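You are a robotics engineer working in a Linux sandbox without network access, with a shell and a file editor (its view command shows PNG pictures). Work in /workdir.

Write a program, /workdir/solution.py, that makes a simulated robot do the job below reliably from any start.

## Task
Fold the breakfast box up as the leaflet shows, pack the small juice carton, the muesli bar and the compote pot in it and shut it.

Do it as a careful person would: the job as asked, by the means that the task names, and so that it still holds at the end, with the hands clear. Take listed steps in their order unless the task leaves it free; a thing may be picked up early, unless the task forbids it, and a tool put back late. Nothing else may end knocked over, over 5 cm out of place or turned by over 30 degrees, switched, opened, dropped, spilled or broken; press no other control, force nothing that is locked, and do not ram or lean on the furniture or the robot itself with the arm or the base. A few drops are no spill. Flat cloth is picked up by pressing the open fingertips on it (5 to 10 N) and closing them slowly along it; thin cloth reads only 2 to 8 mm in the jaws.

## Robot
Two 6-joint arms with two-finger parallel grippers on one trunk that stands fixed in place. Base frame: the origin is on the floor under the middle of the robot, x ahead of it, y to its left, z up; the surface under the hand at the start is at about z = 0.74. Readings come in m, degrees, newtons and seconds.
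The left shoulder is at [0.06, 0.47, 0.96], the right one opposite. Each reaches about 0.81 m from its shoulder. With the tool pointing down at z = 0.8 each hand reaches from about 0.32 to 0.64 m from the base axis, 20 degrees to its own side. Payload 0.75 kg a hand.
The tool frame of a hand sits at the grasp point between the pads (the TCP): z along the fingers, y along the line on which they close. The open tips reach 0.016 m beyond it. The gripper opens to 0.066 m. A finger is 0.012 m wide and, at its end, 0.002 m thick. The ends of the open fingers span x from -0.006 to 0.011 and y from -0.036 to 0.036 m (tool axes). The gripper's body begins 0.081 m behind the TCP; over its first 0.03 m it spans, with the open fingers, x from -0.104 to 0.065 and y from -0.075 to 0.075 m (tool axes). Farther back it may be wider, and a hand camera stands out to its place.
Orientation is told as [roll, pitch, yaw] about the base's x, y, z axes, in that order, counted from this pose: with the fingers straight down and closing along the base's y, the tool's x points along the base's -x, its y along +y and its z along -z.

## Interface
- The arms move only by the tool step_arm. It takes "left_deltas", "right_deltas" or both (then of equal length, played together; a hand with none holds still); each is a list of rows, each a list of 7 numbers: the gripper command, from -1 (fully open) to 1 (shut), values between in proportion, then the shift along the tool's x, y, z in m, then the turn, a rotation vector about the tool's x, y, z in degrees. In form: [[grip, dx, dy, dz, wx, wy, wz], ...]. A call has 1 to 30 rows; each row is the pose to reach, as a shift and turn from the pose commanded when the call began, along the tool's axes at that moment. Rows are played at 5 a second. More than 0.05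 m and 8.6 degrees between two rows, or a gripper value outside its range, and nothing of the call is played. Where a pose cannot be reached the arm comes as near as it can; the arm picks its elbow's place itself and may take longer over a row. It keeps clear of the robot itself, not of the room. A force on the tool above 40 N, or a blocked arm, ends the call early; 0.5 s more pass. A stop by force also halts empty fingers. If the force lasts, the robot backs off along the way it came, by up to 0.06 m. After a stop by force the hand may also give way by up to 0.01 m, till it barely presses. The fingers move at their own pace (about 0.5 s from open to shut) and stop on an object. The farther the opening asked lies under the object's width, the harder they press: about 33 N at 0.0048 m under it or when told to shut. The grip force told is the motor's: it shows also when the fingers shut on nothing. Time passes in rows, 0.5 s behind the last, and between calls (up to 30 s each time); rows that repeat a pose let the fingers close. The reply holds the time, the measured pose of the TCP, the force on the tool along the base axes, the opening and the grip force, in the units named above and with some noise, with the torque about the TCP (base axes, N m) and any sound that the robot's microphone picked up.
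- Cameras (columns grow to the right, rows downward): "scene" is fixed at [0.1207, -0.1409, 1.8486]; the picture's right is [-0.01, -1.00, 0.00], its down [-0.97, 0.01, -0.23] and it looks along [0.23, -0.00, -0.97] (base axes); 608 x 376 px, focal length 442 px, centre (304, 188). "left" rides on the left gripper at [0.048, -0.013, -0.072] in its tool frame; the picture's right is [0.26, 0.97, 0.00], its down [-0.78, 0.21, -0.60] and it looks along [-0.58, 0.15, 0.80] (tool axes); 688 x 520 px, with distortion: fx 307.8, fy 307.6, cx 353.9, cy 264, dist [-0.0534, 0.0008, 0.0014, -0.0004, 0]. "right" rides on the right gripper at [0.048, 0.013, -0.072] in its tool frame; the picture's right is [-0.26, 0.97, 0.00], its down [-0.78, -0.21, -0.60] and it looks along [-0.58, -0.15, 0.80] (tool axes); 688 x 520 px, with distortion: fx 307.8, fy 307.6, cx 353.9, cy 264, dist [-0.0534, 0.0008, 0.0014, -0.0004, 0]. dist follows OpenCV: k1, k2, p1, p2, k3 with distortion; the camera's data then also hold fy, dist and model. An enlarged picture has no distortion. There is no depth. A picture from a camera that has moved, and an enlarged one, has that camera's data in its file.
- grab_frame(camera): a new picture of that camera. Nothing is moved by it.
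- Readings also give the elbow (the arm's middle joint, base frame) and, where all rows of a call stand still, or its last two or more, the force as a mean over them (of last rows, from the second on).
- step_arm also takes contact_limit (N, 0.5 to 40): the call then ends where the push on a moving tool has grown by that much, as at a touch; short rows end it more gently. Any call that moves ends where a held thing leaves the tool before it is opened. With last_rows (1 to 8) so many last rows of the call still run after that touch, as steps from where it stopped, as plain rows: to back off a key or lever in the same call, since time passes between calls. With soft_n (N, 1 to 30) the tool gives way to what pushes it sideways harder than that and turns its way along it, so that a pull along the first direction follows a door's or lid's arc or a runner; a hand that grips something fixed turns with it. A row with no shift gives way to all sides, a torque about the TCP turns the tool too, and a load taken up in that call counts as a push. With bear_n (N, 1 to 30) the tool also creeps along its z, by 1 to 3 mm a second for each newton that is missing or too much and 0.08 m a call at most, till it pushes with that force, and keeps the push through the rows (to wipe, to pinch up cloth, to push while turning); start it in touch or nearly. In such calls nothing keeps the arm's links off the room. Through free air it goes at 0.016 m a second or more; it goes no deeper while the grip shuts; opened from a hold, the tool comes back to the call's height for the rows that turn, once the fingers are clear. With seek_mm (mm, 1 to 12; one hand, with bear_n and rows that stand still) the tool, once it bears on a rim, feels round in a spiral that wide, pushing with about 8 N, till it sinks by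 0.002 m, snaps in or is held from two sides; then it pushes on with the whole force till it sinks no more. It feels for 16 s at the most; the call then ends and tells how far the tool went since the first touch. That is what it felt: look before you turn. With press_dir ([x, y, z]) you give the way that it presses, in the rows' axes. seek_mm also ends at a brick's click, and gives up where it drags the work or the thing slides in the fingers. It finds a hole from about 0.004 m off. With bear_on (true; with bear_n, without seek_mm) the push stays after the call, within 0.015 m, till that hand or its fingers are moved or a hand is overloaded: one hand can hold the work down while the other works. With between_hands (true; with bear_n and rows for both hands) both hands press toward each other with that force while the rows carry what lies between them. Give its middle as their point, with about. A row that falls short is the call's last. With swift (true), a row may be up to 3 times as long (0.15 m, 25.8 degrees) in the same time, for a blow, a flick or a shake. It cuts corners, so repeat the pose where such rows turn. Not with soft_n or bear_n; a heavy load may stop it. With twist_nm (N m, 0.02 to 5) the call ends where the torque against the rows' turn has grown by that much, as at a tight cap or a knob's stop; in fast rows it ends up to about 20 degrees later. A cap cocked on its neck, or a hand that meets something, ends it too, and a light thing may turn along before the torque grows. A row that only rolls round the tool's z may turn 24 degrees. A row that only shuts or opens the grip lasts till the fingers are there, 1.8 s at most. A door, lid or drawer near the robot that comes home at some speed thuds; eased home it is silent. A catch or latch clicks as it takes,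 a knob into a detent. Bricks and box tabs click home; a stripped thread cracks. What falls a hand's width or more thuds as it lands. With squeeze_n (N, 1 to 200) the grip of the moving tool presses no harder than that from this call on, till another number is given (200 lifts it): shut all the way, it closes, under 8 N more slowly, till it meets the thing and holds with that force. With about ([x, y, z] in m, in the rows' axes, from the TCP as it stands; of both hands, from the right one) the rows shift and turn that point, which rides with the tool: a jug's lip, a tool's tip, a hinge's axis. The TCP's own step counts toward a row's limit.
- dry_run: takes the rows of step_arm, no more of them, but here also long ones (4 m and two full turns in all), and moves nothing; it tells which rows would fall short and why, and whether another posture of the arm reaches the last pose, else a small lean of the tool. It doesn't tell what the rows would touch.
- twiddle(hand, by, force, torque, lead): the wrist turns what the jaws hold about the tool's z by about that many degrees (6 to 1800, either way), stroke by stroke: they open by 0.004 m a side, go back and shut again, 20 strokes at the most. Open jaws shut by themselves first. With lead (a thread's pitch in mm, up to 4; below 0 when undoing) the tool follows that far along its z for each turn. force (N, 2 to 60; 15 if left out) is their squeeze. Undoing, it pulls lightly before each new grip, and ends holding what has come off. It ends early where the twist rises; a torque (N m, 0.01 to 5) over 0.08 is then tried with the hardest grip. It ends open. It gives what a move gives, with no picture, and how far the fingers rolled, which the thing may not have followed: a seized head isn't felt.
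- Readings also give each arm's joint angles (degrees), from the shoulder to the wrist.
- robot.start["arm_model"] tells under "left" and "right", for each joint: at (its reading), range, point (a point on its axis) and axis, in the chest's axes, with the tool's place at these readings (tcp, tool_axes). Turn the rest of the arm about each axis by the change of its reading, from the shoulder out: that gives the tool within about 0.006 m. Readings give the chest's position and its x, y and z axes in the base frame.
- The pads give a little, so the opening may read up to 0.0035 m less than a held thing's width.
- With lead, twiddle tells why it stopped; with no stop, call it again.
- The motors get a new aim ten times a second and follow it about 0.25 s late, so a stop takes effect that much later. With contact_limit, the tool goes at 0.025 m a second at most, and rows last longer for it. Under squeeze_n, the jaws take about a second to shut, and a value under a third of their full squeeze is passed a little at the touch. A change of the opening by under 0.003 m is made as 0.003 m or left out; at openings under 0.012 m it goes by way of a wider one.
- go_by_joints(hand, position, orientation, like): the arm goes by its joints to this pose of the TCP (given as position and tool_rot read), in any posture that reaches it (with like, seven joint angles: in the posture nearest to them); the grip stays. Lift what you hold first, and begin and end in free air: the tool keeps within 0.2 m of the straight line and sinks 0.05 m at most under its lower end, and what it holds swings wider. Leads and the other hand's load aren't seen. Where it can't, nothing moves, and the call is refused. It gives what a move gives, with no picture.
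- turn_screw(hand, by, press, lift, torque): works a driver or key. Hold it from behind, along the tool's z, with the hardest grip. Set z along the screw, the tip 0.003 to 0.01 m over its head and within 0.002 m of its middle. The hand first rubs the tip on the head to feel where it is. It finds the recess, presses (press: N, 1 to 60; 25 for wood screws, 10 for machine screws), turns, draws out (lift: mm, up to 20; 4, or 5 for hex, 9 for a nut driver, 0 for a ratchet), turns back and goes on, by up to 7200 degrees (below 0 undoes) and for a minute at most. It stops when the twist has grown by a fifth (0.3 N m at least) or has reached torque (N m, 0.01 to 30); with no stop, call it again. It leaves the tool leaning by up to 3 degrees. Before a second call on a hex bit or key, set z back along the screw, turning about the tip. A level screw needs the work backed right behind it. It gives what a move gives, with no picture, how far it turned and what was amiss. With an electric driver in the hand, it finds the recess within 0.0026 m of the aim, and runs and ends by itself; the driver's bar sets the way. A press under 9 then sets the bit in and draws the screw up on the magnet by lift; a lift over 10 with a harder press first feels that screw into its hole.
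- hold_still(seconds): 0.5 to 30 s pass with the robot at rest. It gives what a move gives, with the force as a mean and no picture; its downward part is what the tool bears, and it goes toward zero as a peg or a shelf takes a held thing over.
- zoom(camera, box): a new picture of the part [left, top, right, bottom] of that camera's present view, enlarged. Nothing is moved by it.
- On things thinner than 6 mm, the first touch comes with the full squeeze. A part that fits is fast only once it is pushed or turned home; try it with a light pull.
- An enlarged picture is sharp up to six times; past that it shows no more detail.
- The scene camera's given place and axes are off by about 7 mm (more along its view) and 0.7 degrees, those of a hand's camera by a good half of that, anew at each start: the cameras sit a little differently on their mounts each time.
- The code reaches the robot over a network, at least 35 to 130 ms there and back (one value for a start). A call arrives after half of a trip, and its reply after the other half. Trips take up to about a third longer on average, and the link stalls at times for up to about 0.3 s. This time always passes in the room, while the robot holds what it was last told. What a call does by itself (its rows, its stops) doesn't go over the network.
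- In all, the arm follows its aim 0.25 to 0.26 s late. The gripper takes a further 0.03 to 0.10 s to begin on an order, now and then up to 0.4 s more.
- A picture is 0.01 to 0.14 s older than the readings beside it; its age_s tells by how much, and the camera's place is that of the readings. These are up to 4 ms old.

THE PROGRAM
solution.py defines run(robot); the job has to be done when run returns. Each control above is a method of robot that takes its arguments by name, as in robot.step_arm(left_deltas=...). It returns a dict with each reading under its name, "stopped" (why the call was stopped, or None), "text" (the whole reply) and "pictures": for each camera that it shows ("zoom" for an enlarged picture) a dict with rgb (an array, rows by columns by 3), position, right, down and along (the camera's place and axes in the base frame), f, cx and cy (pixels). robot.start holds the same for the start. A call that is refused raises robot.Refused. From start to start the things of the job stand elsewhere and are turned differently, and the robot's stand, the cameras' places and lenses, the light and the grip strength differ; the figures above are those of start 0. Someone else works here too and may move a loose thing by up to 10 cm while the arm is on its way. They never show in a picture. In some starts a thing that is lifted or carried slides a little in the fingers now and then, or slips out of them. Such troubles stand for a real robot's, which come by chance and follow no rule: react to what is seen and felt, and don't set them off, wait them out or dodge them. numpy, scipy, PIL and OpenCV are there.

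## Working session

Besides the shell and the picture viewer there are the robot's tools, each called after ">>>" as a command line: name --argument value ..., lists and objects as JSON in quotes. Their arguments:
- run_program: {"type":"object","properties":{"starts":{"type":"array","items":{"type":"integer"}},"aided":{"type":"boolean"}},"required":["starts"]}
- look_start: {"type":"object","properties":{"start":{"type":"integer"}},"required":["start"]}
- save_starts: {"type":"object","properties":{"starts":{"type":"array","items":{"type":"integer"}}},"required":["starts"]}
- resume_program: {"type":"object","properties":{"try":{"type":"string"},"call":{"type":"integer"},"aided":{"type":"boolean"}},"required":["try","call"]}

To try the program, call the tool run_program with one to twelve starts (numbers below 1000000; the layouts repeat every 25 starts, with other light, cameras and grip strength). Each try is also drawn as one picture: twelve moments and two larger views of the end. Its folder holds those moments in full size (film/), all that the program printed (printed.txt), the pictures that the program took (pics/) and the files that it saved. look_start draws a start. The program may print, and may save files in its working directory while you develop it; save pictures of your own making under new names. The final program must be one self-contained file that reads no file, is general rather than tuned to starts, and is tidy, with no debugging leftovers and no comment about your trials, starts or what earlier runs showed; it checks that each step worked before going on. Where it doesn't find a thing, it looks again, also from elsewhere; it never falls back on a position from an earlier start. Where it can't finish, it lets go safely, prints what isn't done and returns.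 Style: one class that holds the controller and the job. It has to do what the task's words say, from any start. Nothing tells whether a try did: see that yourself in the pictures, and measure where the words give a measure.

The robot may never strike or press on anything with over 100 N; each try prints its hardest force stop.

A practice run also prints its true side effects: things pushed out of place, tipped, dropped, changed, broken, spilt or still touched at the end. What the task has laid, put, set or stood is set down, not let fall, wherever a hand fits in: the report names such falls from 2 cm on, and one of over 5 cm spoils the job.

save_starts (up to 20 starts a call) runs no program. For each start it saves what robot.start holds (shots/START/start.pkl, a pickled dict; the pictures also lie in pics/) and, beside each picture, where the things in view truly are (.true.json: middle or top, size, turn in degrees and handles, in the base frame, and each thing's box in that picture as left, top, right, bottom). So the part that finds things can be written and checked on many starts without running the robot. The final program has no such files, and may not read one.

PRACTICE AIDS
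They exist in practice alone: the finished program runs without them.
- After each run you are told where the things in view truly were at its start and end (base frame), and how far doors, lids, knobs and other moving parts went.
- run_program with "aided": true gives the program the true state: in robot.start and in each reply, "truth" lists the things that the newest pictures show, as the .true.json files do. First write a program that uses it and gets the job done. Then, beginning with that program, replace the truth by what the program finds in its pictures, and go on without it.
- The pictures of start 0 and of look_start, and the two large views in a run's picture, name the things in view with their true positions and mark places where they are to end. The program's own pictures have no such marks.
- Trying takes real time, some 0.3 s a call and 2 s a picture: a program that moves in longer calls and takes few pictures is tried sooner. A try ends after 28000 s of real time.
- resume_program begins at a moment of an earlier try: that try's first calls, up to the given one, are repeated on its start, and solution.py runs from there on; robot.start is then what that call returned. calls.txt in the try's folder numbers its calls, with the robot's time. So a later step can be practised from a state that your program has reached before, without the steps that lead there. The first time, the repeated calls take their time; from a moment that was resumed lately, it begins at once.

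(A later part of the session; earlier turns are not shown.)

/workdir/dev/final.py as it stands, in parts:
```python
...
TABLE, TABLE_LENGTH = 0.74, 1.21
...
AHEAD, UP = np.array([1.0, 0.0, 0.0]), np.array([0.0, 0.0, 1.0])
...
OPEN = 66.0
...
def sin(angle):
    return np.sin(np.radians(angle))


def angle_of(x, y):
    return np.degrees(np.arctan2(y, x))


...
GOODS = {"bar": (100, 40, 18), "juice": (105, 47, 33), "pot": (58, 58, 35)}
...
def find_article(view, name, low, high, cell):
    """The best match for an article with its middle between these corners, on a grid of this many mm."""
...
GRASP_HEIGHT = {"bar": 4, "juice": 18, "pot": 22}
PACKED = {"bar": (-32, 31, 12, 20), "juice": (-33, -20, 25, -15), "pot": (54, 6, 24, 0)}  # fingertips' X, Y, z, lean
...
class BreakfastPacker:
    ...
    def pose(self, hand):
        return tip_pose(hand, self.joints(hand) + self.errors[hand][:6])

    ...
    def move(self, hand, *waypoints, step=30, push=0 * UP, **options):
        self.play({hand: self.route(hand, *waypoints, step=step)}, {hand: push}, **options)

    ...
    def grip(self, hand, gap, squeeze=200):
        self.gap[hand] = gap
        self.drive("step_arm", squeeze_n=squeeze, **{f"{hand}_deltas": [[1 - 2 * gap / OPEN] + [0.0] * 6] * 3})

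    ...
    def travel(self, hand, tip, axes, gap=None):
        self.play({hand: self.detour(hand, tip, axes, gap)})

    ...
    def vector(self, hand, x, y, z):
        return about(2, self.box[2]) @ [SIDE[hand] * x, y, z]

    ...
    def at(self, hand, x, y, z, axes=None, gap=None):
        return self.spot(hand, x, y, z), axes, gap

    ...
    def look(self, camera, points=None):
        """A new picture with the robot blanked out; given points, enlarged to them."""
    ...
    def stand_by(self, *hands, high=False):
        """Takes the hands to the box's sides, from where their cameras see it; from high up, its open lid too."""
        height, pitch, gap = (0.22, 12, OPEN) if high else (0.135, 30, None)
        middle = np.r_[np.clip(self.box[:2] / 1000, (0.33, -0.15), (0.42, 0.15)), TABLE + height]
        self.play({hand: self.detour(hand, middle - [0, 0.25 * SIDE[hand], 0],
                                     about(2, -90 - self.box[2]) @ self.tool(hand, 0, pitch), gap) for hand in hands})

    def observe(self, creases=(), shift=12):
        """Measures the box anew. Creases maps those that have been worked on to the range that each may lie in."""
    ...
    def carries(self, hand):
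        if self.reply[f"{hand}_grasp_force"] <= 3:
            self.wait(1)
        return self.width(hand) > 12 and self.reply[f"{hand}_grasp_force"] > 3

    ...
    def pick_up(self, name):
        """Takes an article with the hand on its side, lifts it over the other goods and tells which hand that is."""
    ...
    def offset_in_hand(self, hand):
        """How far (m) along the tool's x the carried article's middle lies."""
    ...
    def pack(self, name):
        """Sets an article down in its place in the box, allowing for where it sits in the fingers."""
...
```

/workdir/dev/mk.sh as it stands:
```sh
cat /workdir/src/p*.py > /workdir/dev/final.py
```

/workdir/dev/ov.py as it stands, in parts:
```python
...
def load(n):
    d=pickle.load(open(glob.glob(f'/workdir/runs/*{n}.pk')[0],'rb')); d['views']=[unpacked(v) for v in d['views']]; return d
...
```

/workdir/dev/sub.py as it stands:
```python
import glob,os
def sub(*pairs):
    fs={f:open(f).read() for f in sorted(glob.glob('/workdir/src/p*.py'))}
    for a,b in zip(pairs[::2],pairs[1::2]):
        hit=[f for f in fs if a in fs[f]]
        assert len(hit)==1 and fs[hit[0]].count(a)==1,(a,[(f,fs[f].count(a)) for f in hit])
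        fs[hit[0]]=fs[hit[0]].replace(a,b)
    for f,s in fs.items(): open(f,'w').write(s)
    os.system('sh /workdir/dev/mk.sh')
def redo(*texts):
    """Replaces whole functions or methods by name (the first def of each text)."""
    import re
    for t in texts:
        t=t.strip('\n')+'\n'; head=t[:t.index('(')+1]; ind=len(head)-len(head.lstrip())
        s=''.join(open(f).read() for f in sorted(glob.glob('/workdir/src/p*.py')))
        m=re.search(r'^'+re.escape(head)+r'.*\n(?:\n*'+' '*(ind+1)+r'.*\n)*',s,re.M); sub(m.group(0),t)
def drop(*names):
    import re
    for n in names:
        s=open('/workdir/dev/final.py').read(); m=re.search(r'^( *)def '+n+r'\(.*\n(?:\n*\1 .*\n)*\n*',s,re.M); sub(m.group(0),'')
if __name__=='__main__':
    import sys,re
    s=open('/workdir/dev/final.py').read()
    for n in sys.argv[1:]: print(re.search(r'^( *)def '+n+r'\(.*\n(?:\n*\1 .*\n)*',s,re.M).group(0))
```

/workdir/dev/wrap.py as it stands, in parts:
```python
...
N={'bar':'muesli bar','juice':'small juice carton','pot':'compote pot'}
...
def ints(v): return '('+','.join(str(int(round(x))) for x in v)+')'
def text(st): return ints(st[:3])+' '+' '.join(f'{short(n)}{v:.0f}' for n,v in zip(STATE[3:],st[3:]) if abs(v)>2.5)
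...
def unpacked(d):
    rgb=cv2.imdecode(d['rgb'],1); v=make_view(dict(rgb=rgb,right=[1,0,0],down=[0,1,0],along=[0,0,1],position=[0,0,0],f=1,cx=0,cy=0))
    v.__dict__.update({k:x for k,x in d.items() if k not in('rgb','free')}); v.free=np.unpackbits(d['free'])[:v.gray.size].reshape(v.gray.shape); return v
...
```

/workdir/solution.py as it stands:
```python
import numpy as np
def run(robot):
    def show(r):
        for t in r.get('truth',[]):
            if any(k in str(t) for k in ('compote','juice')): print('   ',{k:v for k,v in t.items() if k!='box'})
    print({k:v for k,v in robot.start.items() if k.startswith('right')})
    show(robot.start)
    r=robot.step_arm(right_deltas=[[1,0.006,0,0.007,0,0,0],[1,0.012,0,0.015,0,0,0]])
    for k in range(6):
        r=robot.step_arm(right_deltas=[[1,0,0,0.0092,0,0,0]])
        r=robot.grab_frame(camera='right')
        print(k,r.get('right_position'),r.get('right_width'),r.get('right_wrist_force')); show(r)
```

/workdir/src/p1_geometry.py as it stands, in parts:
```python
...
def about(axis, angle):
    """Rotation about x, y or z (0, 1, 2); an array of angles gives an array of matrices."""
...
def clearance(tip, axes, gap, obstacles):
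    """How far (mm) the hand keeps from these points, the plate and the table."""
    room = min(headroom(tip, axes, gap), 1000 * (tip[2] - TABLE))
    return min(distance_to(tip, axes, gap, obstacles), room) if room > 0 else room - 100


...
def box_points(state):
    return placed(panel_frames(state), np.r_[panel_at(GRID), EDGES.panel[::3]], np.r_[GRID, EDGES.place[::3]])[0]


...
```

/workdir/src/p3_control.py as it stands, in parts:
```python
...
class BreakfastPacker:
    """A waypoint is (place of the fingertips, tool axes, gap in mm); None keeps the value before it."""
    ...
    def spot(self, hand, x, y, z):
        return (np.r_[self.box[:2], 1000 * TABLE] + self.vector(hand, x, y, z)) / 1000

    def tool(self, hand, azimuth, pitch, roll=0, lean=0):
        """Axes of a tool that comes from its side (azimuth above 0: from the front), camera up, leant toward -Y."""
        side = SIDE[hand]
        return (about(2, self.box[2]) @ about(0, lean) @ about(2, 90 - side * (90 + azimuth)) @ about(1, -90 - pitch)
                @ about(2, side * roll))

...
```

```bash
cd /workdir && cp dev/final.py solution.py && cd dev && cat > inhand.py <<'EOF'
import glob,pickle,sys,time,copy
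from wrap import *
from multiprocessing import Pool
cv2.setNumThreads(1)
def one(p):
    d=pickle.load(open(p,'rb'))
    if not (isinstance(d['args'][0],tuple) and d['args'][0]==(-0.03,-0.03)): return
    v=unpacked(d['view']); name=d['name']; P=v.place.copy(); out=[]; t=time.process_time()
    ex=v.place[:2]/np.linalg.norm(v.place[:2])
    for dz in range(-12,13,3):
        v.place=P-dz/1000*UP
        a=find_article(v,name,*d['args']); out.append((dz,a.score,a.place@ex*1000))
    b=max(out,key=lambda o:o[1])
    return f"{p.split('/')[-2]:13} {name:5} {v.camera[0]} dz {b[0]:3} x {b[2]:5.1f} (flat {out[4][2]:5.1f}) "+' '.join(f'{o[1]:.2f}' for o in out)+f" tilt {d['truth'] and d['truth']['tilt']} foot {d['truth'] and round((d['truth']['foot_top_z'][0]-TABLE)*1000-70-PACKED[name][2]+GRASP_HEIGHT[name])} {time.process_time()-t:.1f}s"
with Pool(8) as P:
    R=[r for r in P.map(one,sorted(glob.glob('/workdir/runs/0[78]*/art*.pk'))) if r]
print('\n'.join(sorted(R,key=lambda r:r[14:19])))
EOF
python inhand.py
```

```text
073_start0    bar   l dz  -9 x -10.9 (flat   0.5) 0.81 0.85 0.85 0.84 0.80 0.73 0.65 0.59 0.52 tilt 20 foot -6 1.8s
073_start12   bar   l dz  -6 x -10.9 (flat  -2.9) 0.77 0.85 0.85 0.83 0.80 0.75 0.68 0.61 0.56 tilt 20 foot -5 1.8s
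073_start18   bar   l dz  -9 x  -9.5 (flat   0.0) 0.83 0.85 0.84 0.81 0.77 0.71 0.66 0.61 0.56 tilt 20 foot -4 1.8s
073_start23   bar   l dz  -9 x  -9.1 (flat   1.2) 0.83 0.86 0.84 0.84 0.80 0.73 0.68 0.63 0.58 tilt 20 foot -3 1.8s
073_start3    bar   l dz  -9 x -10.6 (flat  -1.1) 0.82 0.83 0.83 0.82 0.79 0.72 0.67 0.62 0.57 tilt 20 foot -5 1.8s
073_start7    bar   l dz  -9 x -12.3 (flat  -1.4) 0.83 0.86 0.85 0.81 0.77 0.71 0.65 0.60 0.55 tilt 20 foot -5 1.8s
078_start39   bar   l dz  -6 x -13.8 (flat  -5.7) 0.79 0.85 0.86 0.84 0.80 0.73 0.65 0.58 0.53 tilt 20 foot -2 1.8s
078_start42   bar   l dz  -9 x  -7.6 (flat   0.0) 0.86 0.87 0.87 0.83 0.77 0.72 0.67 0.61 0.55 tilt 20 foot -5 1.7s
078_start44   bar   l dz  -9 x  -8.7 (flat   1.2) 0.84 0.86 0.85 0.81 0.75 0.69 0.62 0.56 0.52 tilt 19 foot -5 1.8s
078_start46   bar   l dz  -9 x -12.0 (flat  -1.1) 0.82 0.83 0.82 0.78 0.74 0.68 0.63 0.58 0.53 tilt 20 foot -4 1.8s
078_start47   bar   l dz  -9 x -10.9 (flat  -0.4) 0.84 0.85 0.84 0.80 0.76 0.70 0.65 0.60 0.54 tilt 20 foot -4 1.7s
078_start49   bar   l dz  -6 x -10.6 (flat  -2.9) 0.82 0.85 0.85 0.83 0.81 0.74 0.68 0.61 0.56 tilt 19 foot -3 1.9s
078_start54   bar   l dz -12 x -12.8 (flat   0.0) 0.85 0.85 0.82 0.80 0.74 0.69 0.63 0.59 0.53 tilt 20 foot -7 1.8s
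078_start56   bar   l dz -12 x  -8.0 (flat   2.6) 0.88 0.86 0.84 0.84 0.78 0.72 0.66 0.62 0.56 tilt 20 foot -8 1.9s
078_start60   bar   l dz  -9 x  -9.1 (flat  -0.4) 0.83 0.85 0.83 0.80 0.75 0.70 0.65 0.59 0.52 tilt 20 foot -5 1.7s
079_start100  bar   l dz  -9 x -10.9 (flat  -0.5) 0.82 0.82 0.81 0.78 0.76 0.70 0.65 0.60 0.56 tilt 20 foot -2 2.0s
079_start101  bar   l dz  -9 x -12.0 (flat  -2.9) 0.81 0.85 0.82 0.81 0.76 0.71 0.65 0.58 0.54 tilt 20 foot -4 1.7s
079_start102  bar   l dz  -9 x -10.6 (flat   0.0) 0.84 0.86 0.85 0.82 0.77 0.73 0.66 0.61 0.55 tilt 20 foot -4 1.8s
079_start103  bar   l dz  -9 x -12.1 (flat  -1.4) 0.84 0.88 0.87 0.84 0.78 0.70 0.64 0.57 0.51 tilt 20 foot -4 1.8s
079_start105  bar   l dz  -9 x -10.9 (flat  -1.5) 0.85 0.89 0.88 0.86 0.79 0.72 0.66 0.60 0.53 tilt 20 foot -4 1.8s
079_start107  bar   l dz  -9 x -12.0 (flat  -2.9) 0.86 0.88 0.86 0.84 0.79 0.74 0.68 0.61 0.56 tilt 20 foot -4 1.9s
079_start108  bar   l dz  -9 x -10.6 (flat  -1.5) 0.84 0.87 0.86 0.83 0.80 0.73 0.66 0.62 0.57 tilt 20 foot -5 1.9s
079_start109  bar   l dz -12 x -13.3 (flat   0.5) 0.88 0.87 0.85 0.80 0.73 0.66 0.60 0.55 0.50 tilt 20 foot -7 1.8s
079_start111  bar   l dz -12 x -11.7 (flat   0.0) 0.87 0.84 0.82 0.78 0.73 0.67 0.62 0.57 0.53 tilt 20 foot -9 1.8s
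079_start112  bar   l dz  -6 x -10.6 (flat  -3.2) 0.75 0.82 0.85 0.82 0.81 0.74 0.68 0.63 0.56 tilt 20 foot -4 1.8s
079_start120  bar   l dz -12 x -15.3 (flat  -2.9) 0.86 0.85 0.85 0.81 0.78 0.71 0.65 0.60 0.55 tilt 20 foot -5 1.9s
080_start104  bar   l dz  -9 x  -8.1 (flat   1.4) 0.87 0.87 0.85 0.82 0.76 0.70 0.64 0.58 0.52 tilt 20 foot -8 1.8s
080_start106  bar   l dz  -9 x -10.9 (flat  -1.4) 0.85 0.88 0.87 0.84 0.78 0.71 0.65 0.59 0.53 tilt 20 foot -5 1.9s
080_start110  bar   l dz  -9 x  -6.2 (flat   1.0) 0.82 0.82 0.82 0.80 0.73 0.69 0.65 0.60 0.55 tilt 20 foot -4 1.8s
080_start113  bar   l dz -12 x  -8.1 (flat   4.1) 0.89 0.85 0.83 0.77 0.70 0.65 0.59 0.54 0.49 tilt 20 foot -9 1.8s
080_start115  bar   l dz  -9 x  -7.6 (flat   1.0) 0.86 0.88 0.86 0.84 0.78 0.73 0.67 0.61 0.55 tilt 20 foot -7 1.8s
080_start116  bar   l dz  -9 x -12.0 (flat  -2.9) 0.83 0.87 0.85 0.84 0.81 0.74 0.68 0.62 0.57 tilt 20 foot -4 1.7s
080_start117  bar   l dz -12 x  -7.5 (flat   4.7) 0.86 0.84 0.80 0.74 0.68 0.64 0.58 0.53 0.48 tilt 20 foot -9 1.7s
080_start118  bar   l dz  -9 x -14.2 (flat  -2.8) 0.84 0.85 0.83 0.81 0.78 0.72 0.66 0.60 0.54 tilt 19 foot -5 1.9s
080_start121  bar   l dz  -9 x -10.5 (flat   0.0) 0.83 0.86 0.83 0.81 0.76 0.70 0.62 0.58 0.53 tilt 20 foot -5 1.8s
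080_start123  bar   l dz  -9 x  -9.1 (flat   1.1) 0.82 0.86 0.85 0.85 0.80 0.73 0.67 0.62 0.57 tilt 20 foot -5 1.8s
080_start125  bar   l dz -12 x  -8.0 (flat   4.7) 0.83 0.82 0.78 0.73 0.67 0.62 0.57 0.52 0.47 tilt 20 foot -10 1.8s
080_start130  bar   l dz  -9 x -12.4 (flat  -1.8) 0.83 0.88 0.87 0.84 0.79 0.73 0.68 0.62 0.57 tilt 20 foot -4 1.7s
082_start204  bar   l dz -12 x -14.6 (flat  -1.9) 0.86 0.86 0.84 0.81 0.76 0.69 0.63 0.58 0.53 tilt 20 foot -6 1.8s
082_start205  bar   l dz  -6 x  -7.6 (flat  -1.8) 0.84 0.87 0.87 0.85 0.80 0.73 0.68 0.64 0.58 tilt 19 foot -3 1.7s
082_start206  bar   l dz  -6 x  -6.2 (flat  -1.4) 0.86 0.87 0.87 0.84 0.78 0.73 0.67 0.61 0.56 tilt 20 foot -3 1.7s
082_start210  bar   l dz  -9 x -10.4 (flat  -1.4) 0.87 0.88 0.84 0.81 0.75 0.68 0.62 0.56 0.51 tilt 20 foot -7 1.8s
082_start211  bar   l dz -12 x -14.8 (flat  -3.0) 0.87 0.86 0.83 0.79 0.73 0.68 0.62 0.58 0.52 tilt 20 foot -6 1.8s
082_start212  bar   l dz  -6 x -10.6 (flat  -3.2) 0.78 0.82 0.86 0.83 0.80 0.75 0.68 0.62 0.57 tilt 20 foot -3 1.7s
082_start213  bar   l dz -12 x -15.2 (flat  -2.9) 0.82 0.82 0.79 0.77 0.74 0.68 0.63 0.58 0.52 tilt 20 foot -5 1.8s
082_start215  bar   l dz  -9 x -12.3 (flat  -1.4) 0.85 0.88 0.85 0.82 0.79 0.72 0.66 0.60 0.54 tilt 20 foot -6 1.6s
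082_start217  bar   l dz -12 x -14.9 (flat  -2.6) 0.85 0.85 0.83 0.81 0.77 0.71 0.66 0.61 0.55 tilt 20 foot -5 1.8s
082_start220  bar   l dz  -9 x -10.9 (flat  -0.4) 0.86 0.88 0.86 0.84 0.79 0.72 0.66 0.60 0.56 tilt 19 foot -5 1.8s
082_start221  bar   l dz  -9 x -10.5 (flat   0.0) 0.84 0.87 0.85 0.82 0.77 0.70 0.63 0.59 0.52 tilt 20 foot -4 1.7s
082_start222  bar   l dz  -9 x -10.9 (flat  -1.9) 0.86 0.88 0.86 0.84 0.79 0.73 0.68 0.62 0.56 tilt 20 foot -6 1.7s
073_start0    juice r dz  -6 x  -6.4 (flat   0.0) 0.74 0.77 0.78 0.75 0.68 0.60 0.53 0.46 0.40 tilt 15 foot -4 3.1s
073_start12   juice r dz -12 x -10.9 (flat   1.0) 0.72 0.71 0.67 0.60 0.54 0.47 0.41 0.36 0.31 tilt 15 foot -9 3.1s
073_start18   juice r dz -12 x -13.8 (flat   0.4) 0.68 0.68 0.64 0.62 0.59 0.54 0.47 0.42 0.36 tilt 14 foot -5 3.1s
073_start23   juice r dz  -6 x  -1.9 (flat   0.0) 0.55 0.56 0.58 0.56 0.51 0.45 0.39 0.36 0.33 tilt 15 foot -3 3.2s
073_start3    juice r dz  -6 x  -3.0 (flat   1.7) 0.73 0.73 0.73 0.65 0.59 0.54 0.46 0.41 0.37 tilt 15 foot -8 3.1s
073_start7    juice r dz  -6 x  -9.1 (flat  -1.5) 0.64 0.67 0.69 0.66 0.65 0.56 0.51 0.45 0.39 tilt 14 foot 2 3.2s
078_start39   juice r dz  -9 x  -5.1 (flat  -1.4) 0.72 0.73 0.73 0.72 0.69 0.64 0.57 0.50 0.46 tilt 15 foot -2 3.1s
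078_start42   juice r dz -12 x -13.8 (flat  -1.4) 0.68 0.68 0.66 0.64 0.58 0.51 0.45 0.40 0.35 tilt 15 foot -2 3.1s
078_start44   juice r dz  -9 x -11.9 (flat  -2.9) 0.73 0.75 0.75 0.73 0.66 0.56 0.50 0.43 0.37 tilt 15 foot -4 3.1s
078_start46   juice r dz  -6 x -10.6 (flat  -4.7) 0.65 0.66 0.67 0.67 0.59 0.53 0.46 0.40 0.36 tilt 15 foot -4 3.2s
078_start47   juice r dz  -9 x  -1.8 (flat   1.5) 0.66 0.66 0.64 0.64 0.55 0.46 0.42 0.36 0.33 tilt 15 foot -4 3.0s
078_start49   juice r dz  -6 x  -4.6 (flat  -3.1) 0.53 0.55 0.56 0.55 0.51 0.46 0.41 0.37 0.33 tilt 15 foot -3 3.2s
078_start54   juice r dz  -6 x  -4.7 (flat  -1.8) 0.55 0.57 0.57 0.55 0.51 0.45 0.41 0.36 0.28 tilt 15 foot -2 3.1s
078_start56   juice r dz -12 x -10.5 (flat   5.1) 0.69 0.69 0.67 0.58 0.50 0.44 0.41 0.38 0.34 tilt 15 foot -10 3.2s
078_start60   juice r dz  -9 x  -2.8 (flat  -1.5) 0.68 0.69 0.68 0.64 0.57 0.51 0.45 0.41 0.37 tilt 15 foot -3 3.0s
079_start100  juice r dz  -9 x -10.8 (flat  -2.1) 0.71 0.75 0.75 0.72 0.67 0.59 0.53 0.47 0.40 tilt 15 foot -6 3.2s
079_start101  juice r dz  -6 x  -7.6 (flat  -2.9) 0.62 0.61 0.63 0.60 0.53 0.47 0.40 0.36 0.31 tilt 14 foot -5 3.3s
079_start102  juice r dz   0 x  -0.3 (flat  -0.3) 0.64 0.65 0.68 0.68 0.69 0.63 0.52 0.46 0.40 tilt 15 foot -4 3.0s
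079_start103  juice r dz -12 x  -6.2 (flat   4.7) 0.69 0.67 0.61 0.54 0.48 0.43 0.37 0.33 0.30 tilt 15 foot -11 3.2s
079_start105  juice r dz  -9 x  -3.8 (flat   0.5) 0.60 0.60 0.60 0.58 0.53 0.46 0.41 0.35 0.32 tilt 15 foot -5 3.1s
079_start107  juice r dz  -3 x  -4.7 (flat  -1.4) 0.60 0.62 0.62 0.63 0.61 0.51 0.46 0.41 0.35 tilt 15 foot -4 3.2s
079_start108  juice r dz -12 x  -5.1 (flat  -1.8) 0.57 0.55 0.57 0.52 0.47 0.39 0.34 0.30 0.27 tilt 15 foot -3 3.1s
079_start109  juice r dz -12 x  -4.4 (flat  -1.2) 0.66 0.65 0.61 0.55 0.47 0.42 0.36 0.34 0.29 tilt 15 foot -13 3.3s
079_start111  juice r dz  -9 x -12.0 (flat  -1.1) 0.70 0.74 0.73 0.71 0.63 0.53 0.47 0.41 0.37 tilt 15 foot -4 3.2s
079_start112  juice r dz  -6 x  -4.7 (flat   1.1) 0.64 0.69 0.70 0.65 0.59 0.53 0.47 0.41 0.38 tilt 15 foot -4 3.1s
079_start120  juice r dz  -6 x  -2.8 (flat  -0.5) 0.59 0.59 0.60 0.56 0.51 0.44 0.37 0.34 0.29 tilt 15 foot -8 3.0s
080_start104  juice r dz  -9 x  -6.6 (flat  -3.3) 0.66 0.66 0.65 0.63 0.58 0.53 0.48 0.44 0.39 tilt 15 foot -2 3.2s
080_start106  juice r dz  -9 x -12.3 (flat  -3.3) 0.67 0.68 0.68 0.67 0.62 0.55 0.48 0.42 0.38 tilt 15 foot -5 3.0s
080_start110  juice r dz  -9 x  -4.3 (flat  -0.4) 0.63 0.65 0.64 0.62 0.58 0.51 0.45 0.39 0.34 tilt 14 foot -5 2.9s
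080_start113  juice r dz -12 x -11.4 (flat   1.4) 0.64 0.63 0.62 0.59 0.53 0.48 0.42 0.37 0.32 tilt 15 foot -8 3.2s
080_start115  juice r dz -12 x  -6.2 (flat   6.6) 0.63 0.60 0.55 0.49 0.45 0.39 0.35 0.32 0.28 tilt 15 foot -11 3.0s
080_start116  juice r dz  -6 x  -1.8 (flat   0.0) 0.57 0.58 0.58 0.58 0.57 0.48 0.42 0.40 0.35 tilt 15 foot -4 3.2s
080_start117  juice r dz  -9 x -13.3 (flat  -2.8) 0.68 0.70 0.70 0.66 0.58 0.52 0.46 0.39 0.35 tilt 15 foot -2 3.0s
080_start118  juice r dz  -9 x -10.9 (flat  -0.9) 0.63 0.64 0.63 0.62 0.56 0.49 0.43 0.38 0.33 tilt 15 foot -5 3.2s
080_start121  juice r dz  -9 x -10.6 (flat   0.0) 0.63 0.63 0.63 0.62 0.55 0.51 0.46 0.39 0.34 tilt 14 foot -5 3.1s
080_start123  juice r dz  -6 x  -1.8 (flat   1.5) 0.55 0.57 0.60 0.58 0.53 0.50 0.44 0.39 0.34 tilt 15 foot -3 3.1s
080_start125  juice r dz  -9 x  -8.4 (flat   1.2) 0.72 0.75 0.74 0.71 0.66 0.59 0.52 0.46 0.41 tilt 14 foot -5 2.9s
080_start130  juice r dz  -9 x  -5.1 (flat  -1.8) 0.65 0.67 0.67 0.64 0.59 0.55 0.48 0.42 0.37 tilt 15 foot -2 3.0s
082_start204  juice r dz  -6 x  -1.8 (flat  -0.3) 0.71 0.70 0.72 0.68 0.62 0.55 0.50 0.47 0.39 tilt 14 foot -5 3.1s
082_start205  juice r dz -12 x  -3.3 (flat  -0.4) 0.81 0.79 0.69 0.62 0.55 0.47 0.44 0.40 0.36 tilt 15 foot -13 3.0s
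082_start206  juice r dz  -9 x -10.9 (flat  -0.4) 0.70 0.73 0.71 0.72 0.63 0.56 0.48 0.43 0.38 tilt 15 foot -8 3.0s
082_start210  juice r dz  -6 x  -3.0 (flat  -1.5) 0.73 0.73 0.73 0.69 0.64 0.57 0.52 0.47 0.43 tilt 15 foot -5 2.9s
082_start211  juice r dz  -6 x  -4.7 (flat   1.4) 0.50 0.51 0.52 0.51 0.46 0.42 0.37 0.33 0.30 tilt 15 foot -6 3.0s
082_start212  juice r dz  -9 x -11.4 (flat  -2.4) 0.59 0.61 0.60 0.60 0.58 0.52 0.47 0.42 0.38 tilt 15 foot 0 3.1s
082_start213  juice r dz  -9 x  -9.1 (flat  -1.5) 0.74 0.77 0.75 0.70 0.63 0.58 0.51 0.44 0.39 tilt 14 foot -8 2.9s
082_start215  juice r dz  -9 x  -9.5 (flat   0.5) 0.67 0.69 0.67 0.63 0.58 0.49 0.44 0.38 0.35 tilt 15 foot -4 3.1s
082_start217  juice r dz  -9 x  -9.5 (flat  -0.5) 0.60 0.60 0.58 0.55 0.49 0.44 0.38 0.34 0.30 tilt 15 foot -4 3.0s
082_start220  juice r dz  -9 x  -7.6 (flat  -3.8) 0.59 0.59 0.59 0.57 0.51 0.44 0.38 0.34 0.31 tilt 15 foot -7 3.0s
082_start221  juice r dz  -6 x  -7.6 (flat  -1.0) 0.62 0.66 0.67 0.64 0.60 0.55 0.47 0.41 0.35 tilt 15 foot -3 2.9s
082_start222  juice r dz  -9 x  -4.7 (flat  -1.5) 0.71 0.73 0.70 0.68 0.60 0.53 0.46 0.41 0.37 tilt 14 foot -4 3.0s
073_start0    pot   r dz   0 x  -2.1 (flat  -2.1) 0.61 0.66 0.72 0.76 0.80 0.78 0.72 0.65 0.59 tilt 0 foot 5 0.5s
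073_start12   pot   r dz   0 x  -0.4 (flat  -0.4) 0.61 0.68 0.74 0.80 0.84 0.80 0.74 0.67 0.62 tilt 1 foot 2 0.5s
073_start18   pot   r dz   0 x   0.0 (flat   0.0) 0.70 0.74 0.78 0.83 0.83 0.79 0.73 0.67 0.62 tilt 0 foot 1 0.5s
073_start23   pot   r dz   0 x   0.0 (flat   0.0) 0.66 0.71 0.77 0.80 0.84 0.80 0.73 0.67 0.61 tilt 0 foot 1 0.5s
073_start3    pot   r dz  -3 x   0.0 (flat   1.5) 0.70 0.71 0.78 0.85 0.83 0.78 0.73 0.69 0.64 tilt 0 foot -3 0.4s
073_start7    pot   r dz   0 x  -3.3 (flat  -3.3) 0.67 0.72 0.76 0.78 0.81 0.79 0.73 0.68 0.62 tilt 0 foot 3 0.5s
078_start39   pot   r dz   3 x   0.0 (flat  -1.4) 0.62 0.67 0.71 0.76 0.80 0.80 0.76 0.71 0.65 tilt 0 foot 3 0.5s
078_start42   pot   r dz  -3 x  -2.7 (flat   0.0) 0.68 0.72 0.77 0.81 0.79 0.75 0.70 0.64 0.59 tilt 1 foot 2 0.5s
078_start44   pot   r dz   0 x   2.9 (flat   2.9) 0.63 0.70 0.74 0.79 0.83 0.81 0.74 0.67 0.61 tilt 0 foot -1 0.4s
078_start46   pot   r dz   0 x  -1.4 (flat  -1.4) 0.69 0.73 0.77 0.81 0.81 0.74 0.71 0.66 0.60 tilt 0 foot 0 0.5s
078_start47   pot   r dz  -3 x  -2.9 (flat   0.0) 0.69 0.75 0.79 0.84 0.83 0.79 0.72 0.66 0.60 tilt 0 foot 0 0.4s
078_start49   pot   r dz   3 x   1.0 (flat  -0.4) 0.58 0.64 0.70 0.76 0.81 0.82 0.77 0.71 0.65 tilt 0 foot 2 0.5s
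078_start54   pot   r dz   0 x   0.0 (flat   0.0) 0.65 0.70 0.75 0.78 0.82 0.80 0.74 0.67 0.61 tilt 1 foot 1 0.5s
078_start60   pot   r dz   0 x  -1.4 (flat  -1.4) 0.64 0.71 0.76 0.82 0.84 0.80 0.73 0.67 0.61 tilt 0 foot 2 0.4s
079_start100  pot   r dz   0 x   0.0 (flat   0.0) 0.64 0.70 0.75 0.79 0.82 0.80 0.74 0.67 0.61 tilt 0 foot 3 0.5s
079_start101  pot   r dz   0 x  -1.4 (flat  -1.4) 0.66 0.73 0.76 0.80 0.83 0.78 0.71 0.65 0.59 tilt 0 foot 1 0.5s
079_start102  pot   r dz   9 x  -0.3 (flat  -9.1) 0.55 0.53 0.55 0.60 0.65 0.69 0.75 0.77 0.70 tilt 1 foot 9 0.5s
079_start103  pot   r dz   6 x  -1.4 (flat  -7.5) 0.58 0.59 0.63 0.67 0.72 0.75 0.79 0.76 0.69 tilt 0 foot 6 0.5s
079_start105  pot   r dz   0 x   1.4 (flat   1.4) 0.66 0.71 0.76 0.82 0.85 0.82 0.76 0.69 0.64 tilt 0 foot 2 0.5s
079_start107  pot   r dz   0 x   1.0 (flat   1.0) 0.64 0.68 0.75 0.79 0.83 0.81 0.74 0.70 0.65 tilt 0 foot 1 0.5s
079_start108  pot   r dz   0 x   1.5 (flat   1.5) 0.61 0.68 0.74 0.81 0.85 0.82 0.76 0.69 0.62 tilt 1 foot 1 0.4s
079_start109  pot   r dz   0 x   0.0 (flat   0.0) 0.70 0.74 0.78 0.82 0.82 0.76 0.70 0.64 0.59 tilt 1 foot -2 0.5s
079_start111  pot   r dz   0 x   0.0 (flat   0.0) 0.66 0.72 0.75 0.81 0.83 0.78 0.72 0.65 0.58 tilt 1 foot 0 0.5s
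079_start112  pot   r dz   0 x  -0.3 (flat  -0.3) 0.61 0.67 0.72 0.78 0.80 0.77 0.75 0.69 0.63 tilt 0 foot 4 0.5s
079_start120  pot   r dz  -3 x  -1.4 (flat   0.4) 0.70 0.74 0.79 0.84 0.83 0.78 0.72 0.66 0.60 tilt 1 foot -2 0.5s
080_start104  pot   r dz   0 x   1.5 (flat   1.5) 0.67 0.72 0.76 0.79 0.82 0.78 0.73 0.66 0.61 tilt 1 foot 2 0.5s
080_start106  pot   r dz   0 x  -1.4 (flat  -1.4) 0.64 0.70 0.76 0.81 0.84 0.81 0.74 0.68 0.62 tilt 0 foot 1 0.5s
080_start110  pot   r dz   0 x  -1.5 (flat  -1.5) 0.65 0.71 0.75 0.80 0.85 0.80 0.74 0.67 0.61 tilt 0 foot 1 0.4s
080_start113  pot   r dz  -3 x  -1.5 (flat   0.0) 0.71 0.75 0.79 0.85 0.83 0.75 0.71 0.66 0.61 tilt 0 foot -3 0.5s
080_start115  pot   r dz  -3 x  -1.4 (flat   0.0) 0.67 0.73 0.78 0.82 0.82 0.78 0.73 0.68 0.63 tilt 0 foot 3 0.4s
080_start116  pot   r dz   3 x  -2.9 (flat  -6.2) 0.60 0.65 0.69 0.72 0.76 0.79 0.78 0.72 0.66 tilt 0 foot 6 0.4s
080_start117  pot   r dz   0 x   0.0 (flat   0.0) 0.69 0.75 0.79 0.81 0.84 0.77 0.72 0.65 0.60 tilt 0 foot 0 0.4s
080_start118  pot   r dz   0 x  -2.8 (flat  -2.8) 0.66 0.70 0.75 0.79 0.81 0.76 0.71 0.66 0.60 tilt 0 foot 2 0.5s
080_start121  pot   r dz   0 x  -1.4 (flat  -1.4) 0.69 0.73 0.77 0.81 0.82 0.79 0.72 0.66 0.61 tilt 0 foot 2 0.4s
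080_start123  pot   r dz   0 x  -1.5 (flat  -1.5) 0.67 0.71 0.74 0.79 0.82 0.79 0.73 0.66 0.60 tilt 0 foot 1 0.5s
080_start125  pot   r dz   0 x   1.5 (flat   1.5) 0.66 0.71 0.75 0.81 0.84 0.81 0.74 0.68 0.63 tilt 1 foot 2 0.5s
080_start130  pot   r dz   0 x   0.0 (flat   0.0) 0.66 0.71 0.75 0.80 0.82 0.80 0.73 0.68 0.61 tilt 0 foot 1 0.4s
082_start204  pot   r dz   0 x   0.0 (flat   0.0) 0.63 0.69 0.71 0.76 0.82 0.79 0.73 0.69 0.61 tilt 0 foot -1 0.6s
082_start205  pot   r dz   0 x  -1.5 (flat  -1.5) 0.66 0.71 0.76 0.80 0.83 0.79 0.73 0.67 0.61 tilt 0 foot 0 0.5s
082_start206  pot   r dz   0 x  -2.9 (flat  -2.9) 0.64 0.71 0.75 0.79 0.82 0.79 0.72 0.65 0.59 tilt 0 foot 2 0.5s
082_start210  pot   r dz   0 x  -1.4 (flat  -1.4) 0.64 0.68 0.72 0.78 0.82 0.82 0.76 0.70 0.64 tilt 0 foot 3 0.4s
082_start211  pot   r dz   0 x  -1.4 (flat  -1.4) 0.67 0.72 0.77 0.82 0.83 0.79 0.73 0.66 0.60 tilt 1 foot 0 0.5s
082_start212  pot   r dz   0 x   1.0 (flat   1.0) 0.69 0.74 0.78 0.82 0.84 0.79 0.74 0.68 0.62 tilt 0 foot 2 0.4s
082_start213  pot   r dz  -3 x  -1.5 (flat   0.0) 0.70 0.75 0.79 0.83 0.82 0.76 0.70 0.64 0.58 tilt 0 foot 0 0.5s
082_start215  pot   r dz   0 x  -1.4 (flat  -1.4) 0.67 0.71 0.76 0.81 0.83 0.79 0.73 0.67 0.61 tilt 0 foot 1 0.5s
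082_start217  pot   r dz   0 x   1.3 (flat   1.3) 0.66 0.74 0.78 0.83 0.84 0.79 0.72 0.66 0.60 tilt 1 foot -3 0.5s
082_start220  pot   r dz   0 x   0.4 (flat   0.4) 0.65 0.69 0.77 0.82 0.82 0.78 0.71 0.65 0.60 tilt 0 foot 0 0.5s
082_start221  pot   r dz   0 x   0.0 (flat   0.0) 0.67 0.72 0.78 0.81 0.83 0.79 0.73 0.67 0.61 tilt 0 foot 2 0.5s
082_start222  pot   r dz   0 x   1.5 (flat   1.5) 0.63 0.68 0.75 0.79 0.82 0.79 0.75 0.69 0.63 tilt 0 foot 3 0.5s
```

```bash
cd /workdir; cd dev; python sub.py obstacles steps box_points park carries settle; cat > potclear.py <<'EOF'
import glob,pickle
from wrap import *
for p in sorted(glob.glob('/workdir/runs/082*/')):
    cks=sorted(glob.glob(p+'*.ck'),key=lambda q:int(q.split('/')[-1][:-3]))
    for c in cks:
        d=pickle.load(open(c,'rb'))
        if d['step']=='pack pot': break
    s=BreakfastPacker.__new__(BreakfastPacker); s.__dict__.update(d)
    ob=box_points(s.box); ob=ob[ob[:,2]>TABLE+0.01]
    ax=s.tool('right',0,90)
    B=about(2,s.box[2])[:2,:2]; T=s.true; Bt=about(2,T['breakfast box']['yaw'])[:2,:2]
    print(p[-4:-1],text(s.box)[-50:],[[round(clearance(s.spot('right',x,6,z),ax,g,ob)) for z,g in((80,52),(60,52),(34,52),(24,65))] for x in(54,62)],
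      {n:(ints((g.place*1000-s.box[:2])@B),ints((np.array(T[N[n]]['centre'][:2])-T['breakfast box']['centre'][:2])@Bt*1000)) for n,g in s.goods.items() if n!='pot'})
EOF
python potclear.py
```

```text
    def obstacles(self, hand):
        """Points on the box, the goods, the leaflet and the other hand."""
        tip, axes = self.aim(OTHER[hand])
        points = [box_points(self.box), hand_points(self.gap[OTHER[hand]]) @ axes.T + tip]
        return np.vstack(points + [article_points(*article) for article in self.goods.items()] + [self.leaflet])

    def steps(self):
        yield "find the flat box", self.calibrate
        yield "find the table's ends", self.find_table
        yield "find the goods", self.look_around
        yield "move the goods aside", self.clear_goods
        yield "lay the flat box straight", self.align_blank
        for wall in END:
            yield f"fold up the {wall} wall", self.fold_wall, wall
        for hand in HANDS:
            for wall in END:
                yield f"fold in the {hand} {wall} ear", self.fold_ear, hand, wall
            yield "set the back wall upright", self.erect_back, hand
            yield f"roll in and lock the {hand} wall", self.fold_side, hand
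        yield "bend the lid's flaps", self.bend_flaps
        yield "set the box straight", self.place_box
        for name in GOODS:
            yield f"pack the {name}", self.pack, name
        yield "square the wings", self.square_wings
        yield "shut the lid", self.shut

def box_points(state):
    return placed(panel_frames(state), np.r_[panel_at(GRID), EDGES.panel[::3]], np.r_[GRID, EDGES.place[::3]])[0]

    def park(self, hand):
        """Sets the carried article down beside the work place or, if no such place is in reach, where it was taken."""
        name, (tip, axes), level = self.holds[hand], self.aim(hand), self.grasp[0][2]
        places = sorted(np.multiply(PARKING, [1, -SIDE[hand]]),
                        key=lambda place: -min(self.room_around(place, name), 0.07))
        heading = angle_of(axes[1, 1], -axes[0, 1])
        swings = sorted((wrap(-heading), wrap(180 - heading)), key=abs) + [0, 45, -45, 90, -90]
        for place, swing in product([place for place in places if self.room_around(place, name) > 0.04], swings):
            turned, drawn_in = about(2, swing) @ axes, np.minimum(tip, [max(place[0], 0.5), 1, 2])
            rows = self.route(hand, (drawn_in, about(2, swing / 2) @ axes, None), (np.r_[place, tip[2]], turned, None))
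            if self.reaches(hand, (np.r_[place, level], turned, OPEN), *rows):
                break
        else:
            place, rows = self.grasp[0][:2], self.detour(hand, self.grasp[0] + 0.05 * UP, self.grasp[1], None)
        self.trim[hand] = np.zeros(6)
        self.play({hand: rows})
        self.move(hand, (np.r_[place, level + 0.01], None, None), step=15)
        self.settle(hand)
        self.move(hand, (np.r_[place, level + 0.002], None, None), step=5)
        self.let_go(hand, OPEN, 80)
        self.goods[name] = SimpleNamespace(place=place, yaw=angle_of(*self.aim(hand)[1][:2, 1]) + 90)

    def carries(self, hand):
        if self.reply[f"{hand}_grasp_force"] <= 3:
            self.wait(1)
        return self.width(hand) > 12 and self.reply[f"{hand}_grasp_force"] > 3

    def settle(self, hand):
        """In free air, works off what the hand is left away from its aim."""
        for _ in range(3):
            if np.linalg.norm(self.pose(hand)[0] - self.aim(hand)[0]) < 0.002:
                return
            left_over = self.goal[hand] - self.joints(hand)
            self.trim[hand] += 0.8 * left_over
            reversing = (left_over * self.trend[hand] < 0) & (np.abs(left_over) > 0.15)
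            self.trend[hand] = np.where(reversing, np.sign(left_over) / 2, self.trend[hand])
            self.move(hand, (None, None, None))

204 90 Rfe92 Rbe90 Rwing103 Router90 Rridge90 Rinner90 [[1, -4, -4, -3], [-4, -5, -11, -9]] {'bar': ('(-32,31)', '(-32,31)'), 'juice': ('(-31,-24)', '(-33,-23)')}
205 90 Rfe91 Rbe90 Rwing104 Router90 Rridge90 Rinner90 [[0, -4, -5, -3], [-3, -4, -8, -9]] {'bar': ('(-34,29)', '(-36,30)'), 'juice': ('(-33,-24)', '(-31,-28)')}
206 90 Rfe86 Rbe94 Rwing100 Router90 Rridge90 Rinner90 [[1, -4, -3, -2], [-3, -5, -11, -8]] {'bar': ('(-31,28)', '(-30,32)'), 'juice': ('(-32,-22)', '(-32,-22)')}
210 90 Rfe90 Rbe87 Rwing105 Router90 Rridge90 Rinner90 [[0, -4, -6, -4], [-3, -4, -8, -9]] {'bar': ('(-32,30)', '(-34,31)'), 'juice': ('(-33,-23)', '(-33,-24)')}
211 90 Rfe92 Rbe90 Rwing100 Router90 Rridge90 Rinner90 [[3, -4, -3, -1], [-3, -5, -9, -8]] {'bar': ('(-33,31)', '(-33,32)'), 'juice': ('(-32,-20)', '(-34,-20)')}
212 90 Rfe89 Rbe89 Rwing102 Router90 Rridge90 Rinner90 [[1, -4, -4, -2], [-4, -4, -11, -9]] {'bar': ('(-31,28)', '(-29,29)'), 'juice': ('(-32,-20)', '(-33,-23)')}
213 90 Rfe91 Rbe90 Rwing100 Router90 Rridge90 Rinner90 [[1, -4, -3, -2], [-3, -5, -11, -8]] {'bar': ('(-31,28)', '(-33,29)'), 'juice': ('(-30,-20)', '(-31,-22)')}
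215 90 Rfe87 Rbe88 Rwing102 Router90 Rridge90 Rinner90 [[2, -5, -4, -2], [-3, -5, -9, -9]] {'bar': ('(-31,29)', '(-31,27)'), 'juice': ('(-33,-20)', '(-32,-26)')}
217 90 Rfe92 Rbe90 Rwing101 Router90 Rridge90 Rinner90 [[3, -3, -3, -2], [-2, -3, -7, -10]] {'bar': ('(-29,31)', '(-27,31)'), 'juice': ('(-32,-22)', '(-32,-23)')}
220 90 Rfe88 Rbe88 Rwing103 Router90 Rridge90 Rinner90 [[1, -4, -4, -3], [-3, -4, -8, -9]] {'bar': ('(-33,29)', '(-32,30)'), 'juice': ('(-29,-20)', '(-26,-26)')}
221 r90 Rfe88 Rbe90 Rwing99 Router90 Rridge90 Rinner90 [[3, -3, -1, -1], [-3, -5, -9, -8]] {'bar': ('(-31,32)', '(-31,32)'), 'juice': ('(-28,-23)', '(-30,-23)')}
222 r90 Rfe87 Rbe92 Rwing99 Router90 Rridge90 Rinner90 [[3, -3, -2, -1], [-3, -5, -10, -8]] {'bar': ('(-30,28)', '(-31,30)'), 'juice': ('(-30,-22)', '(-29,-23)')}
```

```bash
cd /workdir/dev && PYTHONPATH=. python - <<'EOF'
from sub import *
redo('''    def pack(self, name):
        """Sets an article down in its place in the box, allowing for where it sits in the fingers."""
        x, y, z, lean = PACKED[name]
        hand = self.pick_up(name)
        self.observe()
        place, axes = self.spot("right", x, y, 0)[:2], self.tool(hand, 0, 90, lean=lean)
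        axes = axes @ about(1, angle_of(-self.grasp[1][2, 2], self.grasp[1][2, 0]))
        self.move(hand, (np.r_[self.grasp[0][:2], TABLE + (z + 75) / 1000], None, None))
        self.travel(hand, self.spot(hand, 250, -30, z + 80), axes)
        self.move(hand, self.at("right", x, -30, z + 80), self.at("right", x, 0.7 * y, z + 70))
        if not self.carries(hand):
            raise RuntimeError(f"the {name} has left the hand")
        along = self.vector("right", 1, 0, 0)
        if name == "pot":  # it keeps well away from the carton on its way down, as it tips easily in the fingers
            entry = max(x, (1000 * self.goods["juice"].place - self.box[:2]) @ along[:2] + 90)
        else:
            entry = x = x - 1000 * self.offset_in_hand(hand) * axes[:, 0] @ along
        self.move(hand, self.at("right", entry, 0.8 * y, z + 55), self.at("right", entry, y, z + 12), step=15)
        self.move(hand, self.at("right", x, y, z + 8), self.at("right", x, y, z), step=5)
        self.grip(hand, min(GOODS[name][1] + 7, OPEN), squeeze=10)
        self.holds[hand] = None
        self.move(hand, self.at("right", x, 0.8 * y, z + 70), step=15)
        self.move(hand, self.at("right", x, -30, z + 90))
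        article = find_article(self.look(hand), name, place - 0.06, place + 0.06, 1.5)
        self.move(hand, self.at(hand, 230, -30, z + 90))
        self.stand_by(hand)
        if article.score < 0.3:
            return False
        self.goods[name] = article
        askew = name != "pot" and abs(sin(article.yaw - self.box[2])) > 0.14
        return np.abs(article.place - place).max() < 0.01 + 0.001 * self.tries and not askew
''')
redo('''    def offset_in_hand(self, hand):
        """How far (m) along the tool's x the carried article's middle lies, if that is more than parallax explains."""
        view, (tip, tool), (taken, axes) = self.look(hand), self.pose(hand), self.grasp
        view.place, view.axes = taken[2] * UP + axes @ tool.T @ (view.place - tip), axes @ tool.T @ view.axes
        article = find_article(view, self.holds[hand], (-0.03, -0.03), (0.03, 0.03), 1.5)
        offset = article.place @ axes[:2, 0]
        return offset * np.interp(abs(offset), [0.005, 0.012], [0, 1]) if article.score > 0.35 else 0
''')
EOF
cd /workdir && sh dev/mk.sh; awk 'length>120' dev/final.py; cd dev && python dry.py '[0,5]' 99 0.6 | grep -E 'sim|False|Error'; cp final.py ../solution.py; cp final.py final_085.py
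```

```text
0 sim 719s pics 134 cpu 12;   clear_goods True 56s {'bar0': (0.33, 0.46, 0, 0), 'juice1': (0.33, -0.46, 0, 0), 'pot2': (0.46, -0.46, 0, 0)}
5 sim 729s pics 136 cpu 12; 
```

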